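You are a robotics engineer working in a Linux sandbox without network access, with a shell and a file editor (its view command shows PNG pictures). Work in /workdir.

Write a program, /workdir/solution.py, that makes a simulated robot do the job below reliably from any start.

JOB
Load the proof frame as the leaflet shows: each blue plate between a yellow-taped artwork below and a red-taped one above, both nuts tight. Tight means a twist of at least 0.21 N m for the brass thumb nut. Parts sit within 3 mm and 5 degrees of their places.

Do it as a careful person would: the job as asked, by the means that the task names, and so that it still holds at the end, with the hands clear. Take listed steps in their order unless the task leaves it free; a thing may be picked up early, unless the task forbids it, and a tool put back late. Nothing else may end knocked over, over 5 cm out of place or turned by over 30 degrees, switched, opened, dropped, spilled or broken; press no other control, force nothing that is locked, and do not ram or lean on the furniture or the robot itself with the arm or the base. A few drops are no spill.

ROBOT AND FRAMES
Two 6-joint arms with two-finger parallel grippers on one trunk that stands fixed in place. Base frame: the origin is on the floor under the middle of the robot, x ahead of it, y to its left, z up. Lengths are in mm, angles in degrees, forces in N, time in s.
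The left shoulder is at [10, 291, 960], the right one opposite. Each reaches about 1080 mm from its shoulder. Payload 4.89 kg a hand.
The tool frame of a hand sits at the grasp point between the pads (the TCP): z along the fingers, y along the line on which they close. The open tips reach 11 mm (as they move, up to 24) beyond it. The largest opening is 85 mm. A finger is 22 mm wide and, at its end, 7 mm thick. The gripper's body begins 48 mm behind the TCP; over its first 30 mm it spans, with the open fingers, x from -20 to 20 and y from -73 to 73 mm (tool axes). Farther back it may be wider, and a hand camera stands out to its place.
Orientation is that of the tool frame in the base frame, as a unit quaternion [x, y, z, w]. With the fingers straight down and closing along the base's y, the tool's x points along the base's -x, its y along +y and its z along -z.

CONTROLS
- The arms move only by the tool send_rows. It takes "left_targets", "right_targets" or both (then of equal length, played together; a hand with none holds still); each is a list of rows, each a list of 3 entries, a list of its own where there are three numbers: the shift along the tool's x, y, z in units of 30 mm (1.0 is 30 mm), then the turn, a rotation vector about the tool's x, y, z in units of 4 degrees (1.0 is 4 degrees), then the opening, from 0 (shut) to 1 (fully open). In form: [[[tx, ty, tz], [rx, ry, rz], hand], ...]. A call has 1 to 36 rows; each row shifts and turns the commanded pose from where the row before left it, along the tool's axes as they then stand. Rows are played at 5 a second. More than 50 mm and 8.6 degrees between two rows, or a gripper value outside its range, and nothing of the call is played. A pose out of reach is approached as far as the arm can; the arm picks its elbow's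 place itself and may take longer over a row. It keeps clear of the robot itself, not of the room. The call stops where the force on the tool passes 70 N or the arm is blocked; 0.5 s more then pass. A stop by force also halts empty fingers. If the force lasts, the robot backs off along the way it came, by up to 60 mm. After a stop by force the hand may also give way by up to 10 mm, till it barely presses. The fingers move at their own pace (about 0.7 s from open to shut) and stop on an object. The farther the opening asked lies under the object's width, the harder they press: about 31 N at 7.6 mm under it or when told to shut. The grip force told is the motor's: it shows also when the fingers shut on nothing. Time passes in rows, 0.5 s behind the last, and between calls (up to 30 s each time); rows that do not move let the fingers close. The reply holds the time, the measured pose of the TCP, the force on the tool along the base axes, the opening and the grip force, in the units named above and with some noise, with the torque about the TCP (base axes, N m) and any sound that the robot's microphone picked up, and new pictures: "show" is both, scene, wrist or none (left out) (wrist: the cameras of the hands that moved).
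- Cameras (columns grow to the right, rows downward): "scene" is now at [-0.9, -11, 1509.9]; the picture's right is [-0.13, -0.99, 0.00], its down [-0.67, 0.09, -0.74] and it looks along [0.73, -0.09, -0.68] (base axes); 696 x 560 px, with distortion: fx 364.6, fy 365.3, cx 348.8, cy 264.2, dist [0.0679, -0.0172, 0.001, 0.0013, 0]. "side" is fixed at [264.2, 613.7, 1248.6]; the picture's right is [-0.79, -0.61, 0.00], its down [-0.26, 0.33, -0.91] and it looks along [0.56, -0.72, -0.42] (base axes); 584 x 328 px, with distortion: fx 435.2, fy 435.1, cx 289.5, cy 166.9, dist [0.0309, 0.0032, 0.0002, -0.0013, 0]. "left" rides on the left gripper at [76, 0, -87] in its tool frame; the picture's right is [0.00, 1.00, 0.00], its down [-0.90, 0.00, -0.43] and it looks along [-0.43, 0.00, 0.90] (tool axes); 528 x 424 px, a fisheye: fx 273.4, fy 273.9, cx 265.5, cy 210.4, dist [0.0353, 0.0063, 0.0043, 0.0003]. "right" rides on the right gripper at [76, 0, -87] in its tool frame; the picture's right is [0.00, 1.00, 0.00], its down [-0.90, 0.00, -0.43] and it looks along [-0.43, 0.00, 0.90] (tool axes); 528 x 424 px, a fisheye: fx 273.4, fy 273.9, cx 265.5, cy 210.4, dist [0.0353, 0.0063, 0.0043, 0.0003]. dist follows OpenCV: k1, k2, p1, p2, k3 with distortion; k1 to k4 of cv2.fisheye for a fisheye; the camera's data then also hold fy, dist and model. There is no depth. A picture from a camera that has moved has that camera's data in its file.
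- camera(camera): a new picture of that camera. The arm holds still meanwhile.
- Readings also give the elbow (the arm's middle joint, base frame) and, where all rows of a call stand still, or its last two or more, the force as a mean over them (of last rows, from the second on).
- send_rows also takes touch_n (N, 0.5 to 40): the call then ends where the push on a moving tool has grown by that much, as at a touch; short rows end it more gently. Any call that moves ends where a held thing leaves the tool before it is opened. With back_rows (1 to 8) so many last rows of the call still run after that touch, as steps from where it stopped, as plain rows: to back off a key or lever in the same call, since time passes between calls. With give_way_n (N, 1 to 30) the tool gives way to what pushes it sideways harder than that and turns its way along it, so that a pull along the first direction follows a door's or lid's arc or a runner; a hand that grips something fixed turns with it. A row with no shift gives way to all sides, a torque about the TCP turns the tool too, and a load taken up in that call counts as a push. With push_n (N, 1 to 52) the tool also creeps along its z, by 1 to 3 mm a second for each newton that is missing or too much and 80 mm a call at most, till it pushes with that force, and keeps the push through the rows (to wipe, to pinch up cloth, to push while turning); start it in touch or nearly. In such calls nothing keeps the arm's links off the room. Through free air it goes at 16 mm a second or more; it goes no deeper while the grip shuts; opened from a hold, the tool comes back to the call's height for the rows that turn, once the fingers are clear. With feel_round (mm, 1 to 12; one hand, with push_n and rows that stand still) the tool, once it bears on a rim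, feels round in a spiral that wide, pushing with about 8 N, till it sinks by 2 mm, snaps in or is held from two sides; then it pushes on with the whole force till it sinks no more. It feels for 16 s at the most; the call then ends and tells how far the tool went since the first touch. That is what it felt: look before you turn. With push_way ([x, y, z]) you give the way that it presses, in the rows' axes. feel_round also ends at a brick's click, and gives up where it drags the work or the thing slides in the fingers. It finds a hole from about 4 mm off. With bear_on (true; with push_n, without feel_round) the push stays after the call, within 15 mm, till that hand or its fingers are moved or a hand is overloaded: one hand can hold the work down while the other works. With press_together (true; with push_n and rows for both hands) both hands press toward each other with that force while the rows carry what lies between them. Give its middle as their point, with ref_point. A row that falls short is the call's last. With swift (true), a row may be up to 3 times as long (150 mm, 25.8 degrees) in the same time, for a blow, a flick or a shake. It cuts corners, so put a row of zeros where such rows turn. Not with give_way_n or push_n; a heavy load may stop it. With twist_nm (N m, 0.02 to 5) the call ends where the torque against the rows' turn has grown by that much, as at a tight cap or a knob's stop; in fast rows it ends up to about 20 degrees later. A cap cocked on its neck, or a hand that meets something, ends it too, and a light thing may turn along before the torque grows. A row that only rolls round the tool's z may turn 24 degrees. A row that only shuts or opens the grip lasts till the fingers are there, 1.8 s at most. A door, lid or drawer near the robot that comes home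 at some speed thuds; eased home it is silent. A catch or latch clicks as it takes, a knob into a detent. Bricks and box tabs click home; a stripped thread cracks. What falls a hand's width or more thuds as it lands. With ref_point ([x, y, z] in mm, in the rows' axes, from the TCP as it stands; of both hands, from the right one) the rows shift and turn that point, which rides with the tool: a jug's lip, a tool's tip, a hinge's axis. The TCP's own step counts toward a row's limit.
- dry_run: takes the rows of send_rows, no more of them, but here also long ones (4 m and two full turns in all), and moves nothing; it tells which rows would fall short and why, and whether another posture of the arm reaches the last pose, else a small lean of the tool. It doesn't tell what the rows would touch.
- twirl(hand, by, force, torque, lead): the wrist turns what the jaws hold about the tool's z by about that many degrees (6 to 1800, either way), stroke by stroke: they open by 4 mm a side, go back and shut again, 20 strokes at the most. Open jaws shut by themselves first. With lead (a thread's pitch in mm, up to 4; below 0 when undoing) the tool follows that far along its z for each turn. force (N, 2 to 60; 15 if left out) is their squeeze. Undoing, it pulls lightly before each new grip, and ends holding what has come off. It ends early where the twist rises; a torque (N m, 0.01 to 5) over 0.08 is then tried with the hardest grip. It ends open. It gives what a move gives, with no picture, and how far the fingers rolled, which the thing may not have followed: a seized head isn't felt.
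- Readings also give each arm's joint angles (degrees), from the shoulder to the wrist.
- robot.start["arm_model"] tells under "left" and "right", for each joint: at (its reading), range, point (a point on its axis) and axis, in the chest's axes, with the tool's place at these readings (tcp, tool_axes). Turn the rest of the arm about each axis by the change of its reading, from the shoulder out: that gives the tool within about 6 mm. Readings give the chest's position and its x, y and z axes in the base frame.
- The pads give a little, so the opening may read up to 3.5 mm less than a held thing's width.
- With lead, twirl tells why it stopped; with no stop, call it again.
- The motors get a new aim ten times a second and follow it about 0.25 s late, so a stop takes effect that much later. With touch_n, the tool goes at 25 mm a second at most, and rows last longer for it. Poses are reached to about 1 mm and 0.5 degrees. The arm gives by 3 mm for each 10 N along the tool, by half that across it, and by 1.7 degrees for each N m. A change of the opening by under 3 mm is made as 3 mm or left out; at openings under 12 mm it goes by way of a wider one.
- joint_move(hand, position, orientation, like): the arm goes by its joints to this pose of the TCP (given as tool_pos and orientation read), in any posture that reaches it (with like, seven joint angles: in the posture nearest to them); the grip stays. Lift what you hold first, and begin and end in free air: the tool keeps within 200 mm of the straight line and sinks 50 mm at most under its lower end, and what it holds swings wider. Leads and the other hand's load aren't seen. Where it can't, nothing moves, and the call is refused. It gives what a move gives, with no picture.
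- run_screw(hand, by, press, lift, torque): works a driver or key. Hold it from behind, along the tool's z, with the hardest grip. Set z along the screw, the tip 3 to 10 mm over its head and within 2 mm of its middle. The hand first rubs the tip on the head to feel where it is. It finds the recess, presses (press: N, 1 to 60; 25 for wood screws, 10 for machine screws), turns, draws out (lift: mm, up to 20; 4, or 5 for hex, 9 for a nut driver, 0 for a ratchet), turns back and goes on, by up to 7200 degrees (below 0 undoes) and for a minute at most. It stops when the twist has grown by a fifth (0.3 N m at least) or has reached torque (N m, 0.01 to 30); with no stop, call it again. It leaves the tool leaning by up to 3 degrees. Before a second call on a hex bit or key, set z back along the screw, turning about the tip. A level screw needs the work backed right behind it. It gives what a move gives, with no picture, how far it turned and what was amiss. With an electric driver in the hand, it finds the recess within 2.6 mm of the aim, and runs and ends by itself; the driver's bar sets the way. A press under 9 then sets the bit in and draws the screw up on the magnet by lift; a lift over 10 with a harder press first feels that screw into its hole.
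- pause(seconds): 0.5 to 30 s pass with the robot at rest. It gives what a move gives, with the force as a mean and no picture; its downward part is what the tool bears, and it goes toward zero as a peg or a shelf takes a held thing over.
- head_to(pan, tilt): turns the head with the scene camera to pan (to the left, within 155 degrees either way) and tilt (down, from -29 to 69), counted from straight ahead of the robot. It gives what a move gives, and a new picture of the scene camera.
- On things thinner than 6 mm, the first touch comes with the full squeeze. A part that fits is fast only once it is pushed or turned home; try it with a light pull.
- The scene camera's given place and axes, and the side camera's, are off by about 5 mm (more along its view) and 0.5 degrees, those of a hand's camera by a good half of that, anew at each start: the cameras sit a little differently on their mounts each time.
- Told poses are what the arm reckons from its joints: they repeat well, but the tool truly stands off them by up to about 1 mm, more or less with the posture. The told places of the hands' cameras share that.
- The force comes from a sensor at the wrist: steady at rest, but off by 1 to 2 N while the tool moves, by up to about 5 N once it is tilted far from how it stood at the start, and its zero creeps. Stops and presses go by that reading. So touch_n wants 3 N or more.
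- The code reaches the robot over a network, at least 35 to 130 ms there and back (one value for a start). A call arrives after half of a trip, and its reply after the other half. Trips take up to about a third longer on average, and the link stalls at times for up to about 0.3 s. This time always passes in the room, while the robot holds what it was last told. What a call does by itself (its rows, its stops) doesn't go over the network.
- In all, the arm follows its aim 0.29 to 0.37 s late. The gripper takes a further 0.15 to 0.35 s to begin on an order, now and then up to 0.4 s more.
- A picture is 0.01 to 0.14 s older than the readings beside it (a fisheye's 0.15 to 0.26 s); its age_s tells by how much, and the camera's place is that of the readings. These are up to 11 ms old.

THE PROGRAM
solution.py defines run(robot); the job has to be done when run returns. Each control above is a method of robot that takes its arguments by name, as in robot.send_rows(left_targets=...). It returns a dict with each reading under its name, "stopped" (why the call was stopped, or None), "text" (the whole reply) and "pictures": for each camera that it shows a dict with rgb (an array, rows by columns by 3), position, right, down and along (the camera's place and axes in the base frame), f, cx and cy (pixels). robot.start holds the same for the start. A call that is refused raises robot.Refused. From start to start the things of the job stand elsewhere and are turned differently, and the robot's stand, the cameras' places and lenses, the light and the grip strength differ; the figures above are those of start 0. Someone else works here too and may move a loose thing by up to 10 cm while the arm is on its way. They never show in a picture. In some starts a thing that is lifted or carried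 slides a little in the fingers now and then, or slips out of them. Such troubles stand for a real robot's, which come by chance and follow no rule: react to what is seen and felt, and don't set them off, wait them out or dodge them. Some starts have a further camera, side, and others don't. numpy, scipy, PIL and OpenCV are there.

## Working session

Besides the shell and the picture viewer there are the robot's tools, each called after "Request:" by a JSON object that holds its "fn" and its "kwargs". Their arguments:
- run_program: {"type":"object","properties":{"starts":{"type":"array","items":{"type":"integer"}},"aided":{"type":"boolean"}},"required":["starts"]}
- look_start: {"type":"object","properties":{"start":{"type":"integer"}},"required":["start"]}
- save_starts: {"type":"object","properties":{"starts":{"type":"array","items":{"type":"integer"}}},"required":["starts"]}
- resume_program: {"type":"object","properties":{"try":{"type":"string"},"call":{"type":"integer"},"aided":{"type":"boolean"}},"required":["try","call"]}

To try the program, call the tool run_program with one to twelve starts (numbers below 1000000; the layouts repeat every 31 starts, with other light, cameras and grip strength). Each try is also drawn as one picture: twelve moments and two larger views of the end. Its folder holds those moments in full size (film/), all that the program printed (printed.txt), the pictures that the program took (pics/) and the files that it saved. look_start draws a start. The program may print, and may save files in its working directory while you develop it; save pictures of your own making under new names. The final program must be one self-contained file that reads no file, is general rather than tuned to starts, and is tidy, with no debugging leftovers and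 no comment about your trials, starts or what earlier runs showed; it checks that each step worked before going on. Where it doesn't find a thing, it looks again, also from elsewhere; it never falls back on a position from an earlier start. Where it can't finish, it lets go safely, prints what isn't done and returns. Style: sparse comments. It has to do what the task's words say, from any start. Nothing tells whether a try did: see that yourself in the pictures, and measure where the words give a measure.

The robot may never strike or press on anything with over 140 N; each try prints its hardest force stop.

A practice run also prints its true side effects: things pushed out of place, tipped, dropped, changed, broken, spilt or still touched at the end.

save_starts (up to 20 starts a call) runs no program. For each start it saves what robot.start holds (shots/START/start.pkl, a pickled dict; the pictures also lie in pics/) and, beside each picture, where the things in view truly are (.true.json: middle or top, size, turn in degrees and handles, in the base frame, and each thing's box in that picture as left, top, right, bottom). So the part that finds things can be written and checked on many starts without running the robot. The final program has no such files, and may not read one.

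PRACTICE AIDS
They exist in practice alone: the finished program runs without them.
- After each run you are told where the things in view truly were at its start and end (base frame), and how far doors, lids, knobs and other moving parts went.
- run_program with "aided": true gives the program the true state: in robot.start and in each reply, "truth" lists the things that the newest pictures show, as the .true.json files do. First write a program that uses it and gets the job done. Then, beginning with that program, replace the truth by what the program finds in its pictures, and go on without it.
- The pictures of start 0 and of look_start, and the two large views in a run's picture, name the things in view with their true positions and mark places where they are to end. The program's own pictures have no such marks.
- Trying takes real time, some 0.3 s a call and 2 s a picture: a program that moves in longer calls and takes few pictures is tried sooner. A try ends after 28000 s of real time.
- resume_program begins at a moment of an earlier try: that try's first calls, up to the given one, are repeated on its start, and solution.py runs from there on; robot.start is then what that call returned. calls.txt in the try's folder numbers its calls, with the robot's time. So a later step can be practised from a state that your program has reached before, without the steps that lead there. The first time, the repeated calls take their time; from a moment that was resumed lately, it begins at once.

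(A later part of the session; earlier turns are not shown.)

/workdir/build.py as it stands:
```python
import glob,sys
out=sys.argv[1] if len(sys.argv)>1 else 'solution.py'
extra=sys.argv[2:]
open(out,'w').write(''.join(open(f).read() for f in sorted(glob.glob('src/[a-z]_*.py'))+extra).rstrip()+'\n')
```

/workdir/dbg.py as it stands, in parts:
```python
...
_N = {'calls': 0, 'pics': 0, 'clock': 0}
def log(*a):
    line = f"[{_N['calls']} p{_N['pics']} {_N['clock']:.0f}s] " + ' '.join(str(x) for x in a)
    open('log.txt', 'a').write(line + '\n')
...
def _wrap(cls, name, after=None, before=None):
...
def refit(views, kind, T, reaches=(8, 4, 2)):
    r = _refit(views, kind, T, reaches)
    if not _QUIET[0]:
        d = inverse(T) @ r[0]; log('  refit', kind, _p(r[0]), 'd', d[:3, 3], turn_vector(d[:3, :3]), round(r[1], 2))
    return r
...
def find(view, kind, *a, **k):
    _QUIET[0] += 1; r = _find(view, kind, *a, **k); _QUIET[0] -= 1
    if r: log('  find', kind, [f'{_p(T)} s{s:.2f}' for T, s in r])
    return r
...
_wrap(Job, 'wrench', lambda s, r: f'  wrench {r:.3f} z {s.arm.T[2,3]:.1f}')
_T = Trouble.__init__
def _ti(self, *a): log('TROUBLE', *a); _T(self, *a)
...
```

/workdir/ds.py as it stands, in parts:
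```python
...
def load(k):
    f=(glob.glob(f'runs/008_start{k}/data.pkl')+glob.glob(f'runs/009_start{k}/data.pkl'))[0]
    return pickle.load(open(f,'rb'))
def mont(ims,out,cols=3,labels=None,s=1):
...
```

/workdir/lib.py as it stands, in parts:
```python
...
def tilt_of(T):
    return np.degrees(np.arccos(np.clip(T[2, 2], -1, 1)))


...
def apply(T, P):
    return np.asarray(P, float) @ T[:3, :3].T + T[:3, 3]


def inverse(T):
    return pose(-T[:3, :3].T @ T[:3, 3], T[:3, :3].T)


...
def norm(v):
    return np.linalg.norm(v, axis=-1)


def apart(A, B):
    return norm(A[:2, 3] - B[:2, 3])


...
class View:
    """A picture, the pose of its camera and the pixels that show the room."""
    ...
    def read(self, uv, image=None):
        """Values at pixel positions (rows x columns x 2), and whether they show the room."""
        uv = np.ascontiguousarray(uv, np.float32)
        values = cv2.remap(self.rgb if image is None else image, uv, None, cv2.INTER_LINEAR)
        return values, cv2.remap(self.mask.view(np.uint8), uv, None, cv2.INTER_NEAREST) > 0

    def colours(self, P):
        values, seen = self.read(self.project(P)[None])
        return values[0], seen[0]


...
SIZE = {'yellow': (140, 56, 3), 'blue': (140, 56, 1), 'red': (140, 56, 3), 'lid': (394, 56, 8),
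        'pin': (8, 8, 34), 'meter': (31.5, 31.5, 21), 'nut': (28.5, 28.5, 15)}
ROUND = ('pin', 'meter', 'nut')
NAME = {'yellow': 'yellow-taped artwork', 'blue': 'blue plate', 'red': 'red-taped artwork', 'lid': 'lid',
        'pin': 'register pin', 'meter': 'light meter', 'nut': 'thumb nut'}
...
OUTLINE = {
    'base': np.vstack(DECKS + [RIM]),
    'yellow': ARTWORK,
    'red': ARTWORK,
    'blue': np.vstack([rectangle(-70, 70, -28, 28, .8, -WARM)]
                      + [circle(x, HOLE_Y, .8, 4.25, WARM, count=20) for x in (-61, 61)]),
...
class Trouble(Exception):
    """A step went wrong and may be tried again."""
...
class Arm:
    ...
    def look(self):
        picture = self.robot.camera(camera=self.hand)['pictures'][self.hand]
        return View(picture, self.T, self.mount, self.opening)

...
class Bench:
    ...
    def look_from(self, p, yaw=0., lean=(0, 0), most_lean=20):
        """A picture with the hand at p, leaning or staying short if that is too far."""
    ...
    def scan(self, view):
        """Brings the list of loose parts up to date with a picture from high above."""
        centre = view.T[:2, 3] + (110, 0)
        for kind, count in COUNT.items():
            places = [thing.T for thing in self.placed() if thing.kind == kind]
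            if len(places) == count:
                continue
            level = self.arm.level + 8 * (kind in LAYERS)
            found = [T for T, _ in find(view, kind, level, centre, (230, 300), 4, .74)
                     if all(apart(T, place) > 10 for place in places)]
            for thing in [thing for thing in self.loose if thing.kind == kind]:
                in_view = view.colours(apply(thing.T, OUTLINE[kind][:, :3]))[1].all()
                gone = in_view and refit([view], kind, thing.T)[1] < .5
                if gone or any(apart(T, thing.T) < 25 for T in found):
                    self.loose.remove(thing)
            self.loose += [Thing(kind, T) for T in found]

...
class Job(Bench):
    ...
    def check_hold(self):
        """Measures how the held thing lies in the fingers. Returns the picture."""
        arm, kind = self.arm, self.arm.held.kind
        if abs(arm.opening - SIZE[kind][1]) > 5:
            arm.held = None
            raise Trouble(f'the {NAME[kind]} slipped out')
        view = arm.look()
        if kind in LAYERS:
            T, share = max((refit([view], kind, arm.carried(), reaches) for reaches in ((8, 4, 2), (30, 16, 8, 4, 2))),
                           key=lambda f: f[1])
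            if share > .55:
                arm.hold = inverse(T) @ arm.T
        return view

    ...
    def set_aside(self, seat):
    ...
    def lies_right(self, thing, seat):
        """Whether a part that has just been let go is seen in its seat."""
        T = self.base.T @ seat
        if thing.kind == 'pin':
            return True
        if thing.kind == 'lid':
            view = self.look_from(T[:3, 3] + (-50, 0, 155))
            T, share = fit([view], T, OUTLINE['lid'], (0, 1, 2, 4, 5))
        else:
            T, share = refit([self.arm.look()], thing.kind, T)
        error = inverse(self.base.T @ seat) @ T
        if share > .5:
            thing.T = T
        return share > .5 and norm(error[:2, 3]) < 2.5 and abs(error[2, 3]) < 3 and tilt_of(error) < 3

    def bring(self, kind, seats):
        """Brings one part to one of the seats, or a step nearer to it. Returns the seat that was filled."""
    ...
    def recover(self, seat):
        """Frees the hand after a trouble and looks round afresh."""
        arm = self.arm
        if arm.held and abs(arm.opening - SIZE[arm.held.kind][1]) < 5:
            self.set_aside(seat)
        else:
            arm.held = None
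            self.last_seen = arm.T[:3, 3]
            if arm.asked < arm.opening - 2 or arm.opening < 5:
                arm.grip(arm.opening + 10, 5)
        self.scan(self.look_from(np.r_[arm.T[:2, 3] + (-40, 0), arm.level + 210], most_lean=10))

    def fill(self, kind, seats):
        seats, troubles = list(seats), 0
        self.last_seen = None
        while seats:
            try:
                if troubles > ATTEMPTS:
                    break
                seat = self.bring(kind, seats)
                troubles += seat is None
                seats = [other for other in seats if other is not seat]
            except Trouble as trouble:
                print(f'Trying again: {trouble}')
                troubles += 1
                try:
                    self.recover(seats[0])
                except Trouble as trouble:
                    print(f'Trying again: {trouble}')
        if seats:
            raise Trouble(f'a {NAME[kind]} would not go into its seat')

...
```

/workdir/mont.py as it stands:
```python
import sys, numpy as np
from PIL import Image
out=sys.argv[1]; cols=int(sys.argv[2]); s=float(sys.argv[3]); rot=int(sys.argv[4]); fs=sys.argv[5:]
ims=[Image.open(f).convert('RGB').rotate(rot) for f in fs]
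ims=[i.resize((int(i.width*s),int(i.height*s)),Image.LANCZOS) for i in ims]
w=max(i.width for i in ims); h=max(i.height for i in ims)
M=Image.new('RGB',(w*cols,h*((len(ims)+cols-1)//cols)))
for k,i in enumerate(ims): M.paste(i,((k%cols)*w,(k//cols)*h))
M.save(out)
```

```bash
cd /workdir && cut -c1-230 runs/015_start0/log.txt | head -150
```

```text
[3 p1 7s]   find base ['[ 801.5 -179.6  740. ] y-85.0 t0.0 s0.97', '[ 803.7 -205.4  740. ] y-85.0 t0.0 s0.67']
[13 p6 26s]   find base ['[ 812.1 -182.9  740. ] y-84.6 t0.0 s0.87', '[ 810.3 -165.2  740. ] y-84.6 t0.0 s0.68']
[13 p6 26s] calibrated right [ 77.3  -4.2 -85.3] base [ 811.9 -186.7  739.9] y-84.9 t0.0
[15 p7 30s]   find meter ['[ 657.8 -407.1  739.9] y0.0 t0.0 s0.84']
[15 p7 30s]   find nut ['[ 680.2 -184.4  739.9] y0.0 t0.0 s0.83']
[15 p7 30s]   find yellow ['[ 908.1 -486.7  752. ] y-89.4 t0.6 s0.90']
[15 p7 30s]   find blue ['[ 723.1 -484.3  751.9] y-90.2 t0.7 s0.93']
[15 p7 30s]   find lid ['[ 939.9 -150.   753.9] y89.8 t0.0 s0.66']
[15 p7 30s]   find holder ['[699.9 -39.4 739.9] y89.9 t0.0 s0.96']
[17 p8 35s]   find meter ['[ 657.6 -407.3  739.9] y0.0 t0.0 s1.00']
[17 p8 35s]   refit meter [ 657.6 -407.3  739.9] y0.0 t0.0 d [-0.2 -0.2  0. ] [0. 0. 0.] 1.0
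[17 p8 35s]   refit nut [ 680.  -183.8  739.9] y0.0 t0.0 d [-0.2  0.6  0. ] [0. 0. 0.] 0.7
[17 p8 35s]   find yellow ['[ 908.6 -485.6  752.3] y-89.2 t0.8 s1.00']
[17 p8 35s]   find blue ['[ 723.2 -484.4  751.7] y-90.3 t0.4 s1.00']
[17 p8 35s]   refit blue [ 723.2 -484.4  751.8] y-90.3 t0.4 d [ 0.1  0.1 -0.1] [ 0.1 -0.9 -0.1] 1.0
[17 p8 35s]   find red ['[ 820.5 -501.8  752.9] y-88.2 t0.0 s1.00']
[19 p9 39s]   find nut ['[ 680.  -184.4  739.9] y0.0 t0.0 s0.96']
[19 p9 39s]   refit nut [ 679.9 -184.4  739.9] y0.0 t0.0 d [-0.2 -0.   0. ] [0. 0. 0.] 0.94
[19 p9 39s]   find yellow ['[ 908.1 -485.7  752.3] y-89.4 t0.7 s1.00']
[19 p9 39s]   refit yellow [ 908.1 -485.7  752.3] y-89.4 t0.8 d [ 0.1 -0.4  0.1] [-0.  -0.2 -0.2] 1.0
[19 p9 39s]   find blue ['[ 723.1 -484.5  752.5] y-90.1 t1.5 s1.00']
[19 p9 39s]   refit blue [ 723.1 -484.5  752.5] y-90.1 t1.5 d [ 0.1 -0.1  0.8] [1.7 0.5 0.2] 1.0
[19 p9 39s]   find red ['[ 820.6 -502.   752.6] y-88.1 t0.3 s1.00']
[19 p9 39s]   refit red [ 820.6 -501.9  752.6] y-88.1 t0.3 d [ 0.2  0.1 -0.3] [-0.3  0.   0.1] 1.0
[30 p14 65s]   find base ['[ 811.7 -188.8  740. ] y-85.1 t0.0 s0.97', '[ 813.3 -207.5  740. ] y-85.1 t0.0 s0.65']
[30 p14 65s] calibrated left [ 74.7   1.4 -87.4] base [ 811.5 -186.8  741.3] y-85.0 t0.0
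[32 p15 69s]   find nut ['[ 680.  -186.   741.3] y0.0 t0.0 s1.00']
[32 p15 69s]   refit nut [ 680.  -187.1  739.9] y0.0 t0.0 d [ 0.  -2.6  0. ] [0. 0. 0.] 1.0
[32 p15 69s]   find yellow ['[696.2 199.7 754.5] y-92.3 t0.4 s0.99']
[32 p15 69s]   find blue ['[811.7 166.2 754.2] y-93.8 t0.1 s1.00']
[32 p15 69s]   find red ['[924.6 183.3 755.6] y-91.7 t0.4 s1.00']
[34 p16 73s]   refit nut [ 679.8 -185.4  741.3] y0.0 t0.0 d [-0.2  0.6  0. ] [0. 0. 0.] 0.88
[34 p16 73s]   find yellow ['[696.2 200.  754.3] y-92.3 t0.5 s0.99']
[34 p16 73s]   find blue ['[811.4 166.2 754.9] y-93.8 t0.2 s0.99']
[34 p16 73s]   refit blue [811.4 166.2 754.9] y-93.8 t0.2 d [-0.  -0.2  0.6] [0.1 0.2 0. ] 0.99
[34 p16 73s]   find red ['[925.3 183.7 754.8] y-91.6 t0.4 s1.00']
[34 p16 73s]   refit red [925.2 183.7 754.8] y-91.6 t0.4 d [-0.4  0.7 -0.8] [-0.  -0.   0.1] 1.0
[34 p16 73s] survey holder [699.9 -39.4 739.9] y89.9 t0.0; stand [ 939.9 -150.   739.9] y-90.2 t0.0; leaflet [ 987.9 -150.2  739.9] y-90.2 t54.0; rack [ 804.  -484.6  739.9] y-0.0 t0.0; rack [784.  183.9 741.3] y-0.1 t0.0; lid [ 9
[34 p16 73s] plan meter [ 657.6 -407.3  739.9] y0.0 t0.0 -> right c11 [ 657.6 -407.3  774.2] y-30 l[-0. -0.] o50 hold[ 0.   0.  34.3] goal [ 811.5 -186.8  753.8] y-55.0 t0.0
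[38 p17 83s]   refit meter [ 657.7 -407.4  739.9] y0.0 t0.0 d [ 0.1 -0.2  0. ] [0. 0. 0.] 0.97
[38 p17 83s] plan meter [ 657.7 -407.4  739.9] y0.0 t0.0 -> right c5 [ 657.7 -407.4  774.2] y-30 l[-0. -0.] o50 hold[ 0.   0.  34.3] goal [ 811.5 -186.8  752.4] y-55.0 t0.0
[46 p18 95s]   took meter op 30.8 hold [-0.2  0.1 34.4]
[49 p19 102s]   base True [ 812.  -186.6  739.9] y-84.9 t0.0
[51 p19 108s]     send_rows {'touch_n': 4.5} [812.5, -186.4, 787.2] F [0.3, 0.0, 0.8] op 30.8 stopped in row 17 (right hand): the force on the tool changed by as much as was asked; the commanded pose now  
[51 p19 108s]   insert True err [0.4 0.9 0.4] [0.1 0.1 0.1]
[54 p20 112s]   refit meter [ 812.5 -186.9  752.4] y-84.9 t0.0 d [0.3 0.5 0. ] [0. 0. 0.] 0.84
[54 p20 112s]   lies_right meter True [0.3 0.5 0. ]
[54 p20 112s] plan pin [ 699.9 -106.9  739.9] y89.9 t0.0 -> right c9 [ 701.9 -107.   786. ] y-0 l[ 6. -0.] o24 hold[ 0. -2. 46.] goal [ 841.9 -340.6  752.9] y170.1 t0.0
[56 p21 116s]   refit holder [699.9 -39.9 739.9] y89.9 t0.0 d [-0.5  0.1  0. ] [ 0.  0. -0.] 0.98
[56 p21 116s] plan pin [ 699.8 -107.4  739.9] y89.9 t0.0 -> right c9 [ 701.8 -107.4  786. ] y-0 l[ 6. -0.] o24 hold[ 0. -2. 46.] goal [ 841.9 -340.6  752.9] y170.1 t0.0
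[63 p22 127s]   took pin op 8.0 hold [ 0.  -2.  45.6]
[66 p23 135s]   base True [ 812.3 -186.7  739.9] y-84.9 t0.0
[68 p23 141s]     send_rows {'touch_n': 4.5} [842.2, -342.6, 798.3] F [-0.4, 0.1, 0.9] op 8.0 stopped in row 17 (right hand): the force on the tool changed by as much as was asked; the commanded pose now  
[68 p23 141s]   insert True err [ 0.1  0.  -0.2] [ 0.   0.1 -0.2]
[70 p23 144s]   lies_right pin True [-0.1 -0.1 -0.2]
[70 p23 144s] plan pin [699.8 -62.4 739.9] y89.9 t0.0 -> right c2 [699.8 -62.4 785. ] y-0 l[-0. -0.] o24 hold[ 0.  0. 45.] goal [ 831.3 -219.2  752.9] y50.1 t0.0
[72 p24 148s]   refit holder [699.5 -39.7 739.9] y89.9 t0.0 d [0.2 0.4 0. ] [ 0.  0. -0.] 0.95
[72 p24 148s] plan pin [699.4 -62.2 739.9] y89.9 t0.0 -> right c2 [699.4 -62.2 785. ] y-0 l[-0. -0.] o24 hold[ 0.  0. 45.] goal [ 831.3 -219.2  752.9] y50.1 t0.0
[79 p25 159s]   took pin op 8.0 hold [ 0.   0.  44.8]
[82 p26 164s]   base True [ 811.7 -186.7  739.9] y-84.8 t0.0
[84 p26 169s]   insert True err [-0.1  0.2 -0.2] [-0.1 -0.1 -0.1]
[86 p26 173s]   lies_right pin True [-0.   0.3 -0.2]
[86 p26 173s] plan pin [699.5 -17.2 739.9] y89.9 t0.0 -> right c2 [699.5 -17.2 785. ] y-0 l[-0. -0.] o24 hold[ 0.  0. 45.] goal [ 824.6 -151.4  752.9] y140.2 t0.0
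[88 p27 176s]   refit holder [699.4 -39.3 739.9] y89.9 t0.0 d [0.4 0.1 0. ] [0. 0. 0.] 0.98
[88 p27 176s] plan pin [699.4 -16.8 739.9] y89.9 t0.0 -> right c2 [699.4 -16.8 785. ] y-0 l[-0. -0.] o24 hold[ 0.  0. 45.] goal [ 824.6 -151.4  752.9] y140.2 t0.0
[95 p28 187s]   took pin op 8.0 hold [ 0.   0.4 44.5]
[98 p29 193s]   base True [ 811.8 -186.6  739.9] y-84.9 t0.0
[100 p29 199s]     send_rows {'touch_n': 4.5} [824.5, -151.7, 797.2] F [0.5, 0.1, 0.8] op 8.0 stopped in row 17 (right hand): the force on the tool changed by as much as was asked; the commanded pose now  
[100 p29 199s]   insert True err [-0.2 -0.  -0.2] [ 0.2  0.1 -0.1]
[102 p29 202s]   lies_right pin True [ 0.2 -0.  -0.2]
[102 p29 202s] plan pin [699.5  28.2 739.9] y89.9 t0.0 -> right c9 [701.5  28.2 786. ] y-0 l[ 6. -0.] o24 hold[ 0. -2. 46.] goal [813.8 -29.8 752.9] y20.1 t0.0
[104 p30 206s]   refit holder [699.7 -39.7 739.9] y90.0 t0.0 d [-0.3 -0.3  0. ] [0.  0.  0.1] 0.94
[104 p30 206s] plan pin [699.7  27.8 739.9] y90.0 t0.0 -> right c9 [701.7  27.8 786. ] y0 l[6. 0.] o24 hold[ 0. -2. 46.] goal [813.8 -29.8 752.9] y20.1 t0.0
[111 p31 217s]   took pin op 8.0 hold [ 0.  -1.6 45.6]
[114 p32 224s]   base True [ 811.9 -186.5  739.9] y-84.8 t0.0
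[116 p32 230s]     send_rows {'touch_n': 4.5} [813.7, -28.4, 798.4] F [1.2, 0.3, 1.6] op 8.0 stopped in row 16 (right hand): the force on the tool changed by as much as was asked; the commanded pose now  
[116 p32 230s]   insert True err [-0.1  0.3 -0.1] [ 0.   0.1 -0.2]
[118 p32 233s]   lies_right pin True [ 0.4  0.2 -0.1]
[118 p32 233s] plan yellow [ 908.1 -485.7  752.3] y-89.4 t0.7 -> right c45 [ 908.  -476.3  771. ] y91 l[-0.2 16. ] o70 hold[-9.3  0.2 18.7] goal [ 820.5 -281.1  768.9] y-84.8 t0.0
[121 p33 239s]   refit yellow [ 907.8 -485.1  753.9] y-89.3 t0.7 d [-0.5 -0.4  1.6] [-0.1  0.6  0.1] 0.98
[121 p33 239s] plan yellow [ 907.8 -485.1  753.9] y-89.3 t0.7 -> right c38 [ 907.7 -481.1  769.7] y91 l[-0.2 16. ] o70 hold[-4.2  0.1 15.8] goal [ 820.5 -281.1  768.9] y-84.8 t0.0
[129 p34 251s]   refit yellow [ 908.1 -485.3  831. ] y-89.4 t0.6 d [ 0.1 -0.1 -0.2] [-0.   0.1  0.1] 1.0
[129 p34 251s]   refit yellow [ 908.1 -485.3  831. ] y-89.4 t0.6 d [ 0.1 -0.1 -0.2] [-0.   0.1  0.1] 1.0
[129 p34 251s]   took yellow op 55.9 hold [-4.7  0.3 16.4]
[132 p35 256s]   refit yellow [ 820.1 -281.7  804.2] y-84.9 t0.7 d [ 0.1 -0.   0.2] [-0.1 -0.7 -0. ] 1.0
[132 p35 256s]   refit yellow [ 820.1 -281.7  804.2] y-84.9 t0.7 d [ 0.1 -0.   0.2] [-0.1 -0.7 -0. ] 1.0
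[132 p35 256s]   base True [ 811.6 -186.5  739.9] y-84.7 t0.0
[134 p35 262s]     send_rows {'touch_n': 4.5} [820.4, -276.9, 785.3] F [0.4, -0.1, 2.2] op 55.9 stopped in row 16 (right hand): the force on the tool changed by as much as was asked; the commanded pose now  
[134 p35 262s]   insert True err [0.5 0.1 0.2] [-0.1 -0.3  0.5]
[137 p36 266s]   refit yellow [ 820.6 -281.4  769.2] y-84.5 t0.5 d [0.4 0.2 0.3] [0.3 0.3 0.2] 1.0
[137 p36 266s]   lies_right yellow True [0.4 0.2 0.3]
[137 p36 266s] plan yellow [696.2 200.  754.3] y-92.3 t0.5 -> right c25 [695.9 193.  767.9] y-92 l[-0. -0.] o70 hold[ 7.   0.1 13.6] goal [802.8 -91.9 768.9] y-84.7 t0.0
[140 p37 275s]   refit yellow [696.4 200.1 753.5] y-92.3 t0.8 d [-0.1  0.2 -0.8] [ 0.2 -0.4  0. ] 1.0
[140 p37 275s] plan yellow [696.4 200.1 753.5] y-92.3 t0.8 -> right c25 [696.1 193.1 767. ] y-92 l[-0. -0.] o70 hold[ 7.1  0.1 13.5] goal [802.8 -91.9 768.9] y-84.7 t0.0
[148 p38 288s]   refit yellow [696.7 200.2 831.5] y-92.4 t0.2 d [0.1 0.1 0.2] [-0.6 -0.   0. ] 1.0
[148 p38 288s]   refit yellow [696.7 200.2 831.5] y-92.4 t0.2 d [0.1 0.1 0.2] [-0.6 -0.   0. ] 1.0
[148 p38 288s]   took yellow op 55.9 hold [ 7.1 -0.1 13.5]
[151 p39 293s]   refit yellow [802.7 -91.1 804.6] y-84.5 t0.3 d [-0.2 -0.   0.3] [-0.   0.1  0.1] 0.95
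[151 p39 293s]   refit yellow [802.7 -91.1 804.6] y-84.5 t0.3 d [-0.2 -0.   0.3] [-0.   0.1  0.1] 0.95
[151 p39 293s]   base True [ 812.1 -186.9  739.9] y-84.9 t0.0
[153 p39 299s]     send_rows {'touch_n': 4.5} [804.7, -99.6, 782.5] F [-0.7, 0.6, 0.8] op 55.9 stopped in row 17 (right hand): the force on the tool changed by as much as was asked; the commanded pose now  
[153 p39 299s]   insert True err [0.6 1.3 0.3] [ 0.  -0.1 -0.3]
[156 p40 303s]   refit yellow [803.9 -92.6 768.6] y-85.0 t0.7 d [ 0.4  0.2 -0.3] [-0.6 -0.2 -0.1] 0.99
[156 p40 303s]   lies_right yellow True [ 0.4  0.2 -0.3]
[156 p40 303s] plan blue [ 723.1 -484.5  752.5] y-90.1 t1.5 -> right c38 [ 723.1 -480.2  767.8] y90 l[ 0. 16.] o70 hold[-4.3  0.4 15.3] goal [ 820.6 -281.5  771.9] y-84.9 t0.0
[159 p41 311s]   refit blue [ 723.2 -484.4  753.4] y-90.4 t0.8 d [-0.1  0.1  0.9] [-1.8  0.6 -0.2] 0.83
[159 p41 311s] plan blue [ 723.2 -484.4  753.4] y-90.4 t0.8 -> right c38 [ 723.2 -480.   769.3] y90 l[ 0.1 16. ] o70 hold[-4.6 -0.1 15.9] goal [ 820.6 -281.5  771.9] y-84.9 t0.0
[167 p42 324s]   refit blue [ 723.2 -484.6  831.4] y-90.3 t0.7 d [ 0.2 -0.1 -0.2] [0.6 0.2 0.2] 0.85
[167 p42 324s]   refit blue [ 723.2 -484.6  831.4] y-90.3 t0.8 d [ 0.2 -0.1 -0.2] [0.6 0.2 0.2] 0.85
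[167 p42 324s]   took blue op 55.9 hold [-5.1  0.2 15.3]
[170 p43 329s]   refit blue [ 820.7 -281.6  808.6] y-85.0 t0.7 d [-0.1  0.   0.7] [-0.1 -0.7  0. ] 0.92
[170 p43 329s]   refit blue [ 820.7 -281.6  808.6] y-85.0 t0.6 d [-0.1  0.   0.7] [-0.1 -0.7  0. ] 0.92
[170 p43 329s]   base True [ 811.6 -186.8  739.9] y-84.8 t0.0
[172 p43 334s]     send_rows {'touch_n': 4.5} [819.9, -276.2, 791.9] F [0.7, -0.3, 2.1] op 55.9 stopped in row 16 (right hand): the force on the tool changed by as much as was asked; the commanded pose now  
[172 p43 334s]   insert True err [-0.4 -0.4  5.3] [ 0.1 -0.2 -0.1]
[175 p44 338s]   refit blue [ 820.  -281.1  773.9] y-85.4 t3.9 d [-0.3 -0.2  1.9] [ 3.8  0.7 -0.6] 0.77
[175 p44 338s]   lies_right blue False [-0.3 -0.2  1.9]
[175 p44 338s] TROUBLE the blue plate is not in its seat
[175 p44 338s] RECOVER
[177 p45 342s]   find nut ['[ 686.2 -336.9  739.9] y0.0 t0.0 s0.98']
[177 p45 342s]   refit nut [ 680.  -185.   741.3] y0.0 t0.0 d [0. 1. 0.] [0. 0. 0.] 0.73
[177 p45 342s]   find blue ['[ 821.1 -279.9  769.3] y-85.6 t3.1 s0.85']
[177 p45 342s]   refit blue [ 819.9 -280.8  772.3] y-85.4 t1.5 d [-0.3 -0.2 -1.5] [-2.6 -1.6  0. ] 0.9
[177 p45 342s]   find red ['[ 820.9 -502.3  753.2] y-88.1 t0.3 s0.99']
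[177 p45 342s]   refit red [ 820.8 -502.1  753.3] y-88.1 t0.3 d [0.2 0.2 0.7] [ 0.5 -0.1  0. ] 0.99
[177 p45 342s] TROUBLE there is no way to take the blue plate
[177 p45 342s] RECOVER
[179 p46 356s]   find nut ['[ 686.7 -336.9  739.9] y0.0 t0.0 s0.89']
[179 p46 356s]   refit nut [ 680.2 -185.7  741.3] y0.0 t0.0 d [0.2 0.3 0. ] [0. 0. 0.] 0.0
[179 p46 356s]   refit nut [ 686.7 -336.9  739.9] y0.0 t0.0 d [ 0.4 -0.   0. ] [0. 0. 0.] 0.89
[179 p46 356s]   refit blue [ 819.9 -280.6  772.7] y-85.8 t1.4 d [ 0.6 -1.   3.5] [-1.9  0.2 -0.2] 0.88
[179 p46 356s]   find red ['[ 820.7 -502.1  753.5] y-88.0 t0.4 s1.00']
[179 p46 356s]   refit red [ 820.6 -502.   753.8] y-88.0 t0.3 d [-0.3 -0.2  0.6] [0.  0.1 0.1] 1.0
[179 p46 356s] TROUBLE there is no way to take the blue plate
[179 p46 356s] RECOVER
[181 p47 370s]   find nut ['[ 686.2 -336.7  739.9] y0.0 t0.0 s0.82']
[181 p47 370s]   refit nut [ 686.1 -336.7  739.9] y0.0 t0.0 d [-0.5  0.2  0. ] [0. 0. 0.] 0.82
[181 p47 370s]   refit blue [ 819.5 -280.6  773.1] y-86.1 t1.4 d [ 0.6 -1.5  3.9] [-2.7 -0.3 -0.5] 0.92
[181 p47 370s]   find red ['[ 820.8 -502.2  753.4] y-88.2 t0.2 s0.99']
[181 p47 370s]   refit red [ 820.7 -502.1  753.6] y-88.2 t0.2 d [-0. -0.  0.] [-0.3 -0.  -0.2] 0.99
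[181 p47 370s] TROUBLE there is no way to take the blue plate
[181 p47 370s] RECOVER
[183 p48 383s]   find nut ['[ 679.8 -184.8  739.9] y0.0 t0.0 s0.76']
[183 p48 383s]   refit nut [ 685.8 -336.5  739.9] y0.0 t0.0 d [-0.3  0.2  0. ] [0. 0. 0.] 0.73
[183 p48 383s]   refit blue [ 819.2 -280.8  772.6] y-86.1 t1.2 d [ 0.8 -1.8  3.4] [-3.5  0.1 -0.5] 0.92
[183 p48 383s]   find red ['[ 822.6 -503.8  751.4] y-88.4 t0.7 s0.98']
[183 p48 383s] TROUBLE there is no way to take the blue plate
[183 p48 383s] RECOVER
[185 p49 398s]   refit nut [ 685.2 -336.6  739.9] y0.0 t0.0 d [-1.   0.1  0. ] [0. 0. 0.] 0.58
[185 p49 398s]   refit nut [ 679.2 -185.4  739.9] y0.0 t0.0 d [-0.6 -0.6  0. ] [0. 0. 0.] 0.56
```

```bash
cd /workdir && ls runs/015_start0/pics | head -30; cat runs/015_start0/pics/*right.json | head -30; python mont.py tmp/m.png 3 0.8 0 $(ls runs/015_start0/pics/*right.png | sed -n '7,9p;14,15p;33p')
```

```text
000_left.json
000_left.png
000_right.json
000_right.png
000_scene.json
000_scene.png
000_side.json
000_side.png
004_scene.json
004_scene.png
006_right.json
006_right.png
009_right.json
009_right.png
011_right.json
011_right.png
014_right.json
014_right.png
016_right.json
016_right.png
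019_right.json
019_right.png
022_right.json
022_right.png
024_right.json
024_right.png
028_left.json
028_left.png
031_left.json
031_left.png
{"position": [420.9, -374.4, 1095.6], "right": [0.002, 1.0, 0.0002], "down": [0.9019, -0.0018, 0.4318], "along": [0.4318, -0.0006, -0.9019], "f": 273.4, "cx": 265.5, "cy": 210.4, "fy": 273.9, "dist": [0.0353, 0.0063, 0.0043, 0.0003], "model": "fisheye", "age_s": 0.23}{"position": [699.4, -189.2, 1016.6], "right": [0.0018, 1.0, 0.0006], "down": [0.9023, -0.0018, 0.4313], "along": [0.4313, -0.0002, -0.9023], "f": 273.4, "cx": 265.5, "cy": 210.4, "fy": 273.9, "dist": [0.0353, 0.0063, 0.0043, 0.0003], "model": "fisheye", "age_s": 0.244}{"position": [699.7, -349.6, 1017.0], "right": [0.0013, 1.0, 0.0003], "down": [0.9021, -0.0014, 0.4315], "along": [0.4315, -0.0003, -0.9021], "f": 273.4, "cx": 265.5, "cy": 210.4, "fy": 273.9, "dist": [0.0353, 0.0063, 0.0043, 0.0003], "model": "fisheye", "age_s": 0.234}{"position": [800.6, -198.2, 941.1], "right": [1.0, -0.0032, 0.0003], "down": [-0.0029, -0.9027, 0.4302], "along": [-0.0011, -0.4302, -0.9027], "f": 273.4, "cx": 265.5, "cy": 210.4, "fy": 273.9, "dist": [0.0353, 0.0063, 0.0043, 0.0003], "model": "fisheye", "age_s": 0.228}{"position": [698.8, -274.7, 909.8], "right": [0.0024, 1.0, -0.0021], "down": [0.6987, -0.0001, 0.7155], "along": [0.7155, -0.0032, -0.6987], "f": 273.4, "cx": 265.5, "cy": 210.4, "fy": 273.9, "dist": [0.0353, 0.0063, 0.0043, 0.0003], "model": "fisheye", "age_s": 0.246}{"position": [800.7, -350.7, 941.2], "right": [-1.0, 0.0025, -0.0029], "down": [0.001, 0.9026, 0.4305], "along": [0.0038, 0.4305, -0.9026], "f": 273.4, "cx": 265.5, "cy": 210.4, "fy": 273.9, "dist": [0.0353, 0.0063, 0.0043, 0.0003], "model": "fisheye", "age_s": 0.251}{"position": [734.5, -186.3, 1016.3], "right":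 [0.0013, 1.0, -0.0023], "down": [0.9016, -0.0001, 0.4327], "along": [0.4327, -0.0026, -0.9016], "f": 273.4, "cx": 265.5, "cy": 210.4, "fy": 273.9, "dist": [0.0353, 0.0063, 0.0043, 0.0003], "model": "fisheye", "age_s": 0.249}{"position": [664.6, -418.8, 1076.8], "right": [0.0013, 1.0, -0.0022], "down": [0.9018, -0.0002, 0.4322], "along": [0.4322, -0.0025, -0.9018], "f": 273.4, "cx": 265.5, "cy": 210.4, "fy": 273.9, "dist": [0.0353, 0.0063, 0.0043, 0.0003], "model": "fisheye", "age_s": 0.232}{"position": [765.0, -418.1, 1056.2], "right": [0.0008, 1.0, -0.0021], "down": [0.9016, 0.0002, 0.4326], "along": [0.4325, -0.0023, -0.9016], "f": 273.4, "cx": 265.5, "cy": 210.4, "fy": 273.9, "dist": [0.0353, 0.0063, 0.0043, 0.0003], "model": "fisheye", "age_s": 0.239}{"position": [591.0, -368.8, 926.9], "right": [0.5038, 0.8639, 0.0009], "down": [0.7791, -0.4547, 0.4317], "along": [0.3733, -0.2167, -0.902], "f": 273.4, "cx": 265.5, "cy": 210.4, "fy": 273.9, "dist": [0.0353, 0.0063, 0.0043, 0.0003], "model": "fisheye", "age_s": 0.224}{"position": [590.3, -369.4, 946.5], "right": [0.4966, 0.868, 0.0011], "down": [0.7829, -0.4484, 0.4315], "along": [0.375, -0.2134, -0.9022], "f": 273.4, "cx": 265.5, "cy": 210.4, "fy": 273.9, "dist": [0.0353, 0.0063, 0.0043, 0.0003], "model": "fisheye", "age_s": 0.236}{"position": [804.1, -111.9, 909.9], "right": [0.9963, 0.0868, 0.0028], "down": [0.0773, -0.9003, 0.4284], "along": [0.0397, -0.4265, -0.9037], "f": 273.4, "cx": 265.5, "cy": 210.4, "fy": 273.9, "dist": [0.0353, 0.0063, 0.0043, 0.0003], "model": "fisheye", "age_s": 0.25}{"position": [804.6, -110.5, 939.3], "right": [0.9963, 0.0866, 0.0028], "down": [0.077, -0.9001, 0.4289], "along": [0.0397, -0.4271, -0.9033], "f": 273.4, "cx": 265.5, "cy": 210.4, "fy": 273.9, "dist": [0.0353, 0.0063, 0.0043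, 0.0003], "model": "fisheye", "age_s": 0.224}{"position": [634.7, -106.0, 944.9], "right": [0.0096, 1.0, -0.0037], "down": [0.9417, -0.0078, 0.3364], "along": [0.3363, -0.0067, -0.9418], "f": 273.4, "cx": 265.5, "cy": 210.4, "fy": 273.9, "dist": [0.0353, 0.0063, 0.0043, 0.0003], "model": "fisheye", "age_s": 0.225}{"position": [633.8, -107.4, 964.8], "right": [0.0012, 1.0, 0.0044], "down": [0.9414, -0.0027, 0.3371], "along": [0.3371, 0.0037, -0.9414], "f": 273.4, "cx": 265.5, "cy": 210.4, "fy": 273.9, "dist": [0.0353, 0.0063, 0.0043, 0.0003], "model": "fisheye", "age_s": 0.255}{"position": [834.9, -275.9, 927.9], "right": [0.9964, 0.0854, 0.0011], "down": [0.0802, -0.9395, 0.3329], "along": [0.0295, -0.3315, -0.943], "f": 273.4, "cx": 265.5, "cy": 210.4, "fy": 273.9, "dist": [0.0353, 0.0063, 0.0043, 0.0003], "model": "fisheye", "age_s": 0.228}{"position": [621.8, -62.6, 936.6], "right": [0.0021, 1.0, -0.0003], "down": [0.9015, -0.0017, 0.4329], "along": [0.4329, -0.0011, -0.9015], "f": 273.4, "cx": 265.5, "cy": 210.4, "fy": 273.9, "dist": [0.0353, 0.0063, 0.0043, 0.0003], "model": "fisheye", "age_s": 0.252}{"position": [621.9, -62.5, 956.8], "right": [0.0024, 1.0, -0.0005], "down": [0.9017, -0.002, 0.4325], "along": [0.4325, -0.0014, -0.9017], "f": 273.4, "cx": 265.5, "cy": 210.4, "fy": 273.9, "dist": [0.0353, 0.0063, 0.0043, 0.0003], "model": "fisheye", "age_s": 0.225}{"position": [771.4, -170.4, 920.0], "right": [0.6443, 0.7649, 0.0059], "down": [0.6879, -0.5828, 0.4327], "along": [0.3344, -0.2747, -0.9015], "f": 273.4, "cx": 265.5, "cy": 210.4, "fy": 273.9, "dist": [0.0353, 0.0063, 0.0043, 0.0003], "model": "fisheye", "age_s": 0.224}{"position": [621.4, -17.0, 936.7], "right": [0.0039, 1.0, -0.0031], "down": [0.9022, -0.0022, 0.4315], "along": [0.4315, -0.0046, -0.9022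], "f": 273.4, "cx": 265.5, "cy": 210.4, "fy": 273.9, "dist": [0.0353, 0.0063, 0.0043, 0.0003], "model": "fisheye", "age_s": 0.236}{"position": [622.1, -17.1, 957.0], "right": [0.0041, 1.0, 0.0051], "down": [0.9013, -0.0058, 0.4331], "along": [0.4332, 0.0028, -0.9013], "f": 273.4, "cx": 265.5, "cy": 210.4, "fy": 273.9, "dist": [0.0353, 0.0063, 0.0043, 0.0003], "model": "fisheye", "age_s": 0.25}{"position": [776.3, -210.3, 919.8], "right": [-0.7715, 0.6363, -0.0001], "down": [0.5747, 0.6968, 0.4291], "along": [0.2731, 0.331, -0.9032], "f": 273.4, "cx": 265.5, "cy": 210.4, "fy": 273.9, "dist": [0.0353, 0.0063, 0.0043, 0.0003], "model": "fisheye", "age_s": 0.229}{"position": [632.7, 27.8, 945.5], "right": [-0.0036, 1.0, 0.0019], "down": [0.9414, 0.0028, 0.3373], "along": [0.3373, 0.003, -0.9414], "f": 273.4, "cx": 265.5, "cy": 210.4, "fy": 273.9, "dist": [0.0353, 0.0063, 0.0043, 0.0003], "model": "fisheye", "age_s": 0.226}{"position": [633.4, 27.3, 965.2], "right": [0.0025, 1.0, 0.0012], "down": [0.942, -0.0028, 0.3356], "along": [0.3356, 0.0004, -0.942], "f": 273.4, "cx": 265.5, "cy": 210.4, "fy": 273.9, "dist": [0.0353, 0.0063, 0.0043, 0.0003], "model": "fisheye", "age_s": 0.246}{"position": [818.5, -94.6, 927.9], "right": [-0.9963, -0.0864, -0.0022], "down": [-0.0822, 0.9388, 0.3344], "along": [-0.0268, 0.3334, -0.9425], "f": 273.4, "cx": 265.5, "cy": 210.4, "fy": 273.9, "dist": [0.0353, 0.0063, 0.0043, 0.0003], "model": "fisheye", "age_s": 0.223}{"position": [909.2, -525.5, 940.9], "right": [-0.9999, -0.0078, 0.0008], "down": [-0.0075, 0.9863, 0.1647], "along": [-0.0021, 0.1646, -0.9864], "f": 273.4, "cx": 265.5, "cy": 210.4, "fy": 273.9, "dist": [0.0353, 0.0063, 0.0043, 0.0003], "model": "fisheye", "age_s": 0.253}{"position": [908.1, -530.1, 952.2], "right": [-0.9999,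 -0.0076, 0.0008], "down": [-0.0073, 0.9863, 0.1649], "along": [-0.002, 0.165, -0.9863], "f": 273.4, "cx": 265.5, "cy": 210.4, "fy": 273.9, "dist": [0.0353, 0.0063, 0.0043, 0.0003], "model": "fisheye", "age_s": 0.233}{"position": [824.7, -325.2, 925.6], "right": [-0.9962, -0.0868, 0.0109], "down": [-0.084, 0.9839, 0.1576], "along": [-0.0244, 0.156, -0.9875], "f": 273.4, "cx": 265.5, "cy": 210.4, "fy": 273.9, "dist": [0.0353, 0.0063, 0.0043, 0.0003], "model": "fisheye", "age_s": 0.236}{"position": [824.1, -327.0, 955.3], "right": [-0.9962, -0.0877, 0.0032], "down": [-0.086, 0.9826, 0.1646], "along": [-0.0176, 0.1636, -0.9864], "f": 273.4, "cx": 265.5, "cy": 210.4, "fy": 273.9, "dist": [0.0353, 0.0063, 0.0043, 0.0003], "model": "fisheye", "age_s": 0.227}{"position": [698.4, 269.1, 921.2], "right": [0.999, -0.0436, 0.0064], "down": [-0.0421, -0.9035, 0.4265], "along": [-0.0128, -0.4263, -0.9044], "f": 273.4, "cx": 265.5, "cy": 210.4, "fy": 273.9, "dist": [0.0353, 0.0063, 0.0043, 0.0003], "model": "fisheye", "age_s": 0.237}{"position": [698.8, 268.9, 932.2], "right": [0.999, -0.0443, 0.0026], "down": [-0.0412, -0.9033, 0.4269], "along": [-0.0166, -0.4267, -0.9042], "f": 273.4, "cx": 265.5, "cy": 210.4, "fy": 273.9, "dist": [0.0353, 0.0063, 0.0043, 0.0003], "model": "fisheye", "age_s": 0.234}{"position": [795.6, -22.5, 905.4], "right": [0.9957, 0.0925, -0.0017], "down": [0.0843, -0.8997, 0.4284], "along": [0.0381, -0.4267, -0.9036], "f": 273.4, "cx": 265.5, "cy": 210.4, "fy": 273.9, "dist": [0.0353, 0.0063, 0.0043, 0.0003], "model": "fisheye", "age_s": 0.237}{"position": [797.1, -23.4, 934.2], "right": [0.9964, 0.0847, 0.0018], "down": [0.0758, -0.9009, 0.4273], "along": [0.0378, -0.4256, -0.9041], "f": 273.4, "cx": 265.5, "cy": 210.4, "fy": 273.9, "dist": [0.0353, 0.0063, 0.0043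, 0.0003], "model": "fisheye", "age_s": 0.242}{"position": [723.1, -529.5, 937.2], "right": [-1.0, 0.0007, 0.0011], "down": [0.001, 0.9867, 0.1627], "along": [-0.0011, 0.1627, -0.9867], "f": 273.4, "cx": 265.5, "cy": 210.4, "fy": 273.9, "dist": [0.0353, 0.0063, 0.0043, 0.0003], "model": "fisheye", "age_s": 0.225}{"position": [722.8, -528.9, 951.8], "right": [-1.0, 0.0099, 0.0009], "down": [0.01, 0.9865, 0.1631], "along": [0.0008, 0.1631, -0.9866], "f": 273.4, "cx": 265.5, "cy": 210.4, "fy": 273.9, "dist": [0.0353, 0.0063, 0.0043, 0.0003], "model": "fisheye", "age_s": 0.238}{"position": [824.2, -324.3, 928.6], "right": [-0.9965, -0.0838, 0.0028], "down": [-0.0824, 0.9849, 0.152], "along": [-0.0156, 0.1512, -0.9884], "f": 273.4, "cx": 265.5, "cy": 210.4, "fy": 273.9, "dist": [0.0353, 0.0063, 0.0043, 0.0003], "model": "fisheye", "age_s": 0.25}{"position": [823.2, -324.8, 962.5], "right": [-0.9965, -0.084, -0.0], "down": [-0.0829, 0.9837, 0.1601], "along": [-0.0134, 0.1595, -0.9871], "f": 273.4, "cx": 265.5, "cy": 210.4, "fy": 273.9, "dist": [0.0353, 0.0063, 0.0043, 0.0003], "model": "fisheye", "age_s": 0.23}{"position": [702.4, -278.1, 1037.7], "right": [-0.0023, 1.0, 0.008], "down": [0.901, -0.0013, 0.4338], "along": [0.4337, 0.0082, -0.901], "f": 273.4, "cx": 265.5, "cy": 210.4, "fy": 273.9, "dist": [0.0353, 0.0063, 0.0043, 0.0003], "model": "fisheye", "age_s": 0.245}{"position": [662.8, -278.9, 1036.8], "right": [-0.0031, 1.0, 0.0079], "down": [0.901, -0.0006, 0.4339], "along": [0.4338, 0.0084, -0.901], "f": 273.4, "cx": 265.5, "cy": 210.4, "fy": 273.9, "dist": [0.0353, 0.0063, 0.0043, 0.0003], "model": "fisheye", "age_s": 0.225}{"position": [623.1, -278.4, 1036.6], "right": [-0.0035, 1.0, -0.0007], "down": [0.9017, 0.0034, 0.4324], "along": [0.4324, 0.0009, -0.9017], "f":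 273.4, "cx": 265.5, "cy": 210.4, "fy": 273.9, "dist": [0.0353, 0.0063, 0.0043, 0.0003], "model": "fisheye", "age_s": 0.224}{"position": [582.6, -278.7, 1037.1], "right": [-0.0033, 1.0, -0.0003], "down": [0.9017, 0.0032, 0.4322], "along": [0.4322, 0.0011, -0.9017], "f": 273.4, "cx": 265.5, "cy": 210.4, "fy": 273.9, "dist": [0.0353, 0.0063, 0.0043, 0.0003], "model": "fisheye", "age_s": 0.252}{"position": [542.9, -278.2, 1037.5], "right": [0.0052, 1.0, -0.0005], "down": [0.9017, -0.0045, 0.4323], "along": [0.4323, -0.0027, -0.9017], "f": 273.4, "cx": 265.5, "cy": 210.4, "fy": 273.9, "dist": [0.0353, 0.0063, 0.0043, 0.0003], "model": "fisheye", "age_s": 0.252}{"position": [503.0, -278.8, 1037.0], "right": [0.0054, 1.0, -0.0008], "down": [0.9016, -0.0045, 0.4326], "along": [0.4326, -0.003, -0.9016], "f": 273.4, "cx": 265.5, "cy": 210.4, "fy": 273.9, "dist": [0.0353, 0.0063, 0.0043, 0.0003], "model": "fisheye", "age_s": 0.232}{"position": [463.1, -278.6, 1037.2], "right": [0.0057, 1.0, -0.0012], "down": [0.9018, -0.0046, 0.4321], "along": [0.4321, -0.0035, -0.9018], "f": 273.4, "cx": 265.5, "cy": 210.4, "fy": 273.9, "dist": [0.0353, 0.0063, 0.0043, 0.0003], "model": "fisheye", "age_s": 0.248}{"position": [423.2, -279.8, 1037.0], "right": [-0.0034, 1.0, 0.0083], "down": [0.9012, -0.0005, 0.4335], "along": [0.4335, 0.0089, -0.9012], "f": 273.4, "cx": 265.5, "cy": 210.4, "fy": 273.9, "dist": [0.0353, 0.0063, 0.0043, 0.0003], "model": "fisheye", "age_s": 0.24}
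```

View /workdir/tmp/m.png

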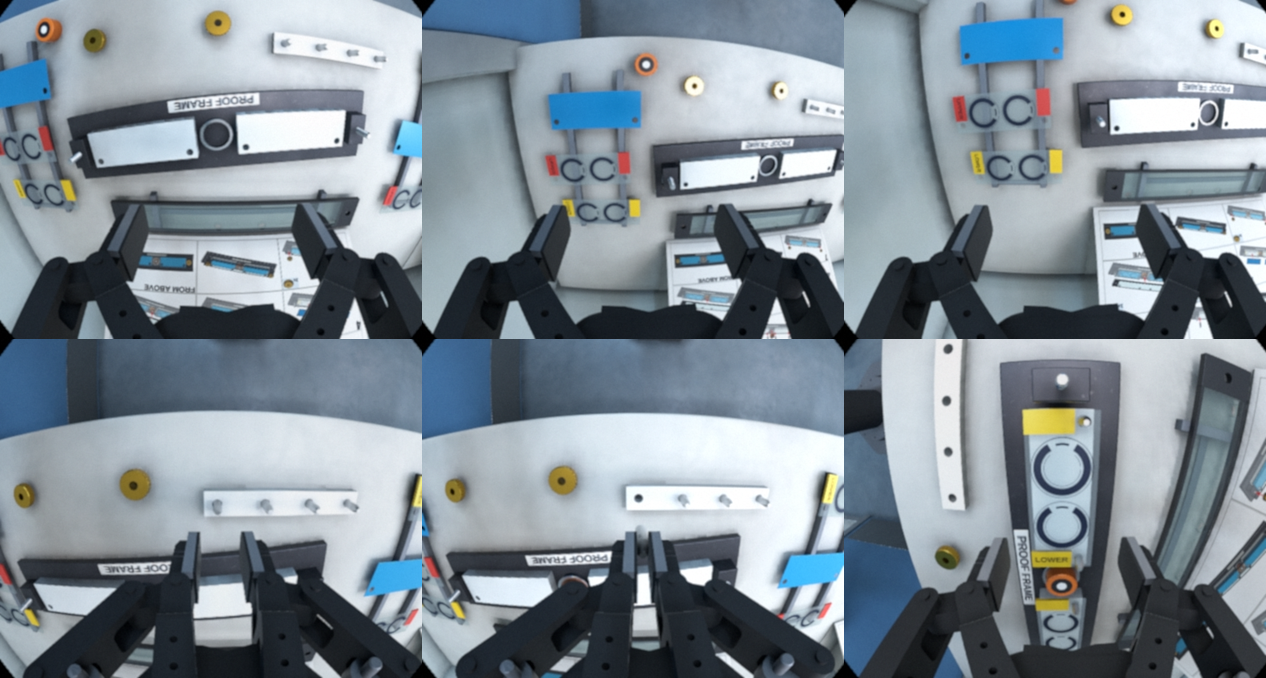

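```bash
cd /workdir && python - <<'E'
s=open('src/g_job.py').read()
s=s.replace("""            T, share = refit([self.arm.look()], thing.kind, T)
        error = inverse(self.base.T @ seat) @ T
        if share > .5:
            thing.T = T
        return share > .5 and norm(error[:2, 3]) < 2.5 and abs(error[2, 3]) < 3 and tilt_of(error) < 3
""","""            T, share = refit([self.arm.look()], thing.kind, T)
        error = inverse(self.base.T @ seat) @ T
        if share > .5:
            thing.T = T
        ends = apply(error, [(x * SIZE[thing.kind][0], 0, 0) for x in (-.43, .43)])
        return share > .5 and norm(error[:2, 3]) < 2.5 and ends[:, 2].max() < 5.5
""")
s=s.replace("""        self.scan(self.look_from(np.r_[arm.T[:2, 3] + (-40, 0), arm.level + 210], most_lean=10))""",
"""        self.scan(self.look_from(np.r_[self.last_seen[:2] + (-40, 0), arm.level + 210], most_lean=10))""")
s=s.replace("""        if arm.held and abs(arm.opening - SIZE[arm.held.kind][1]) < 5:
            self.set_aside(seat)
        else:
            arm.held = None
            self.last_seen = arm.T[:3, 3]
""","""        if arm.held and abs(arm.opening - SIZE[arm.held.kind][1]) < 5:
            self.set_aside(seat)
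        else:
            if arm.held:
                self.last_seen = arm.T[:3, 3]
            arm.held = None
""")
s=s.replace("        self.last_seen = None\n","        self.last_seen = self.base.T[:3, 3] - (100, 0, 0)\n")
s=s.replace("""            arm.held = None
            raise Trouble(f'the {NAME[kind]} slipped out')""","""            raise Trouble(f'the {NAME[kind]} slipped out')""")
open('src/g_job.py','w').write(s)
s=open('src/f_bench.py').read()
s=s.replace("(230, 300), 4, .74)","(230, 300), 4, .62 if kind in ROUND else .74)")
s=s.replace("""                in_view = view.colours(apply(thing.T, OUTLINE[kind][:, :3]))[1].all()
                gone = in_view and refit([view], kind, thing.T)[1] < .5
                if gone or any(apart(T, thing.T) < 25 for T in found):
                    self.loose.remove(thing)
""","""                in_view = view.colours(apply(thing.T, OUTLINE[kind][:, :3]))[1].all()
                if any(apart(T, thing.T) < 25 for T in found) or in_view and refit([view], kind, thing.T)[1] < .3:
                    self.loose.remove(thing)
""")
open('src/f_bench.py','w').write(s)
s=open('dbg.py').read()
s=s.replace("_T = Trouble.__init__","""def _lk(s, v):
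    with open('views.pkl', 'ab') as f: _pk.dump((_N['pics'], s.hand, s.T, s.mount, s.opening, s.held and s.held.kind, s.hold), f)
_wrap(Arm, 'look', _lk)
_T = Trouble.__init__""")
s=s.replace("    if r: log('  find'","    if r and (_N['calls'] > 45 or kind in ('base', 'lid', 'holder')): log('  find'")
open('dbg.py','w').write(s)
E
cat > rv.py <<'E'
"""load views of a run: V=views('runs/016_start0'); V[p] -> View"""
import glob,json,pickle,numpy as np
from PIL import Image
from lib import *
class Views:
    def __init__(s,run):
        s.files=[f for f in sorted(glob.glob(run+'/pics/*.png')) if '/000_' not in f]; s.meta={}
        with open(run+'/views.pkl','rb') as f:
            while True:
                try: m=pickle.load(f); s.meta[m[0]]=m
                except EOFError: break
    def rgb(s,p): return np.array(Image.open(s.files[p-1]).convert('RGB'))
    def __getitem__(s,p):
        d=json.load(open(s.files[p-1][:-3]+'json')); d['rgb']=s.rgb(p)
        if p not in s.meta: return View(d)
        m=s.meta[p]; return View(d,m[2],m[3],m[4])
if __name__=='__main__':
    import sys,ds
    V=Views(sys.argv[1]); ps=[int(a) for a in sys.argv[2:]]
    ds.mont([V.rgb(p) for p in ps],'tmp/m.png',min(3,len(ps)),ps,s=1 if len(ps)<=4 else .8)
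E
python build.py solution.py dbg.py
```

```text
(no output)
```

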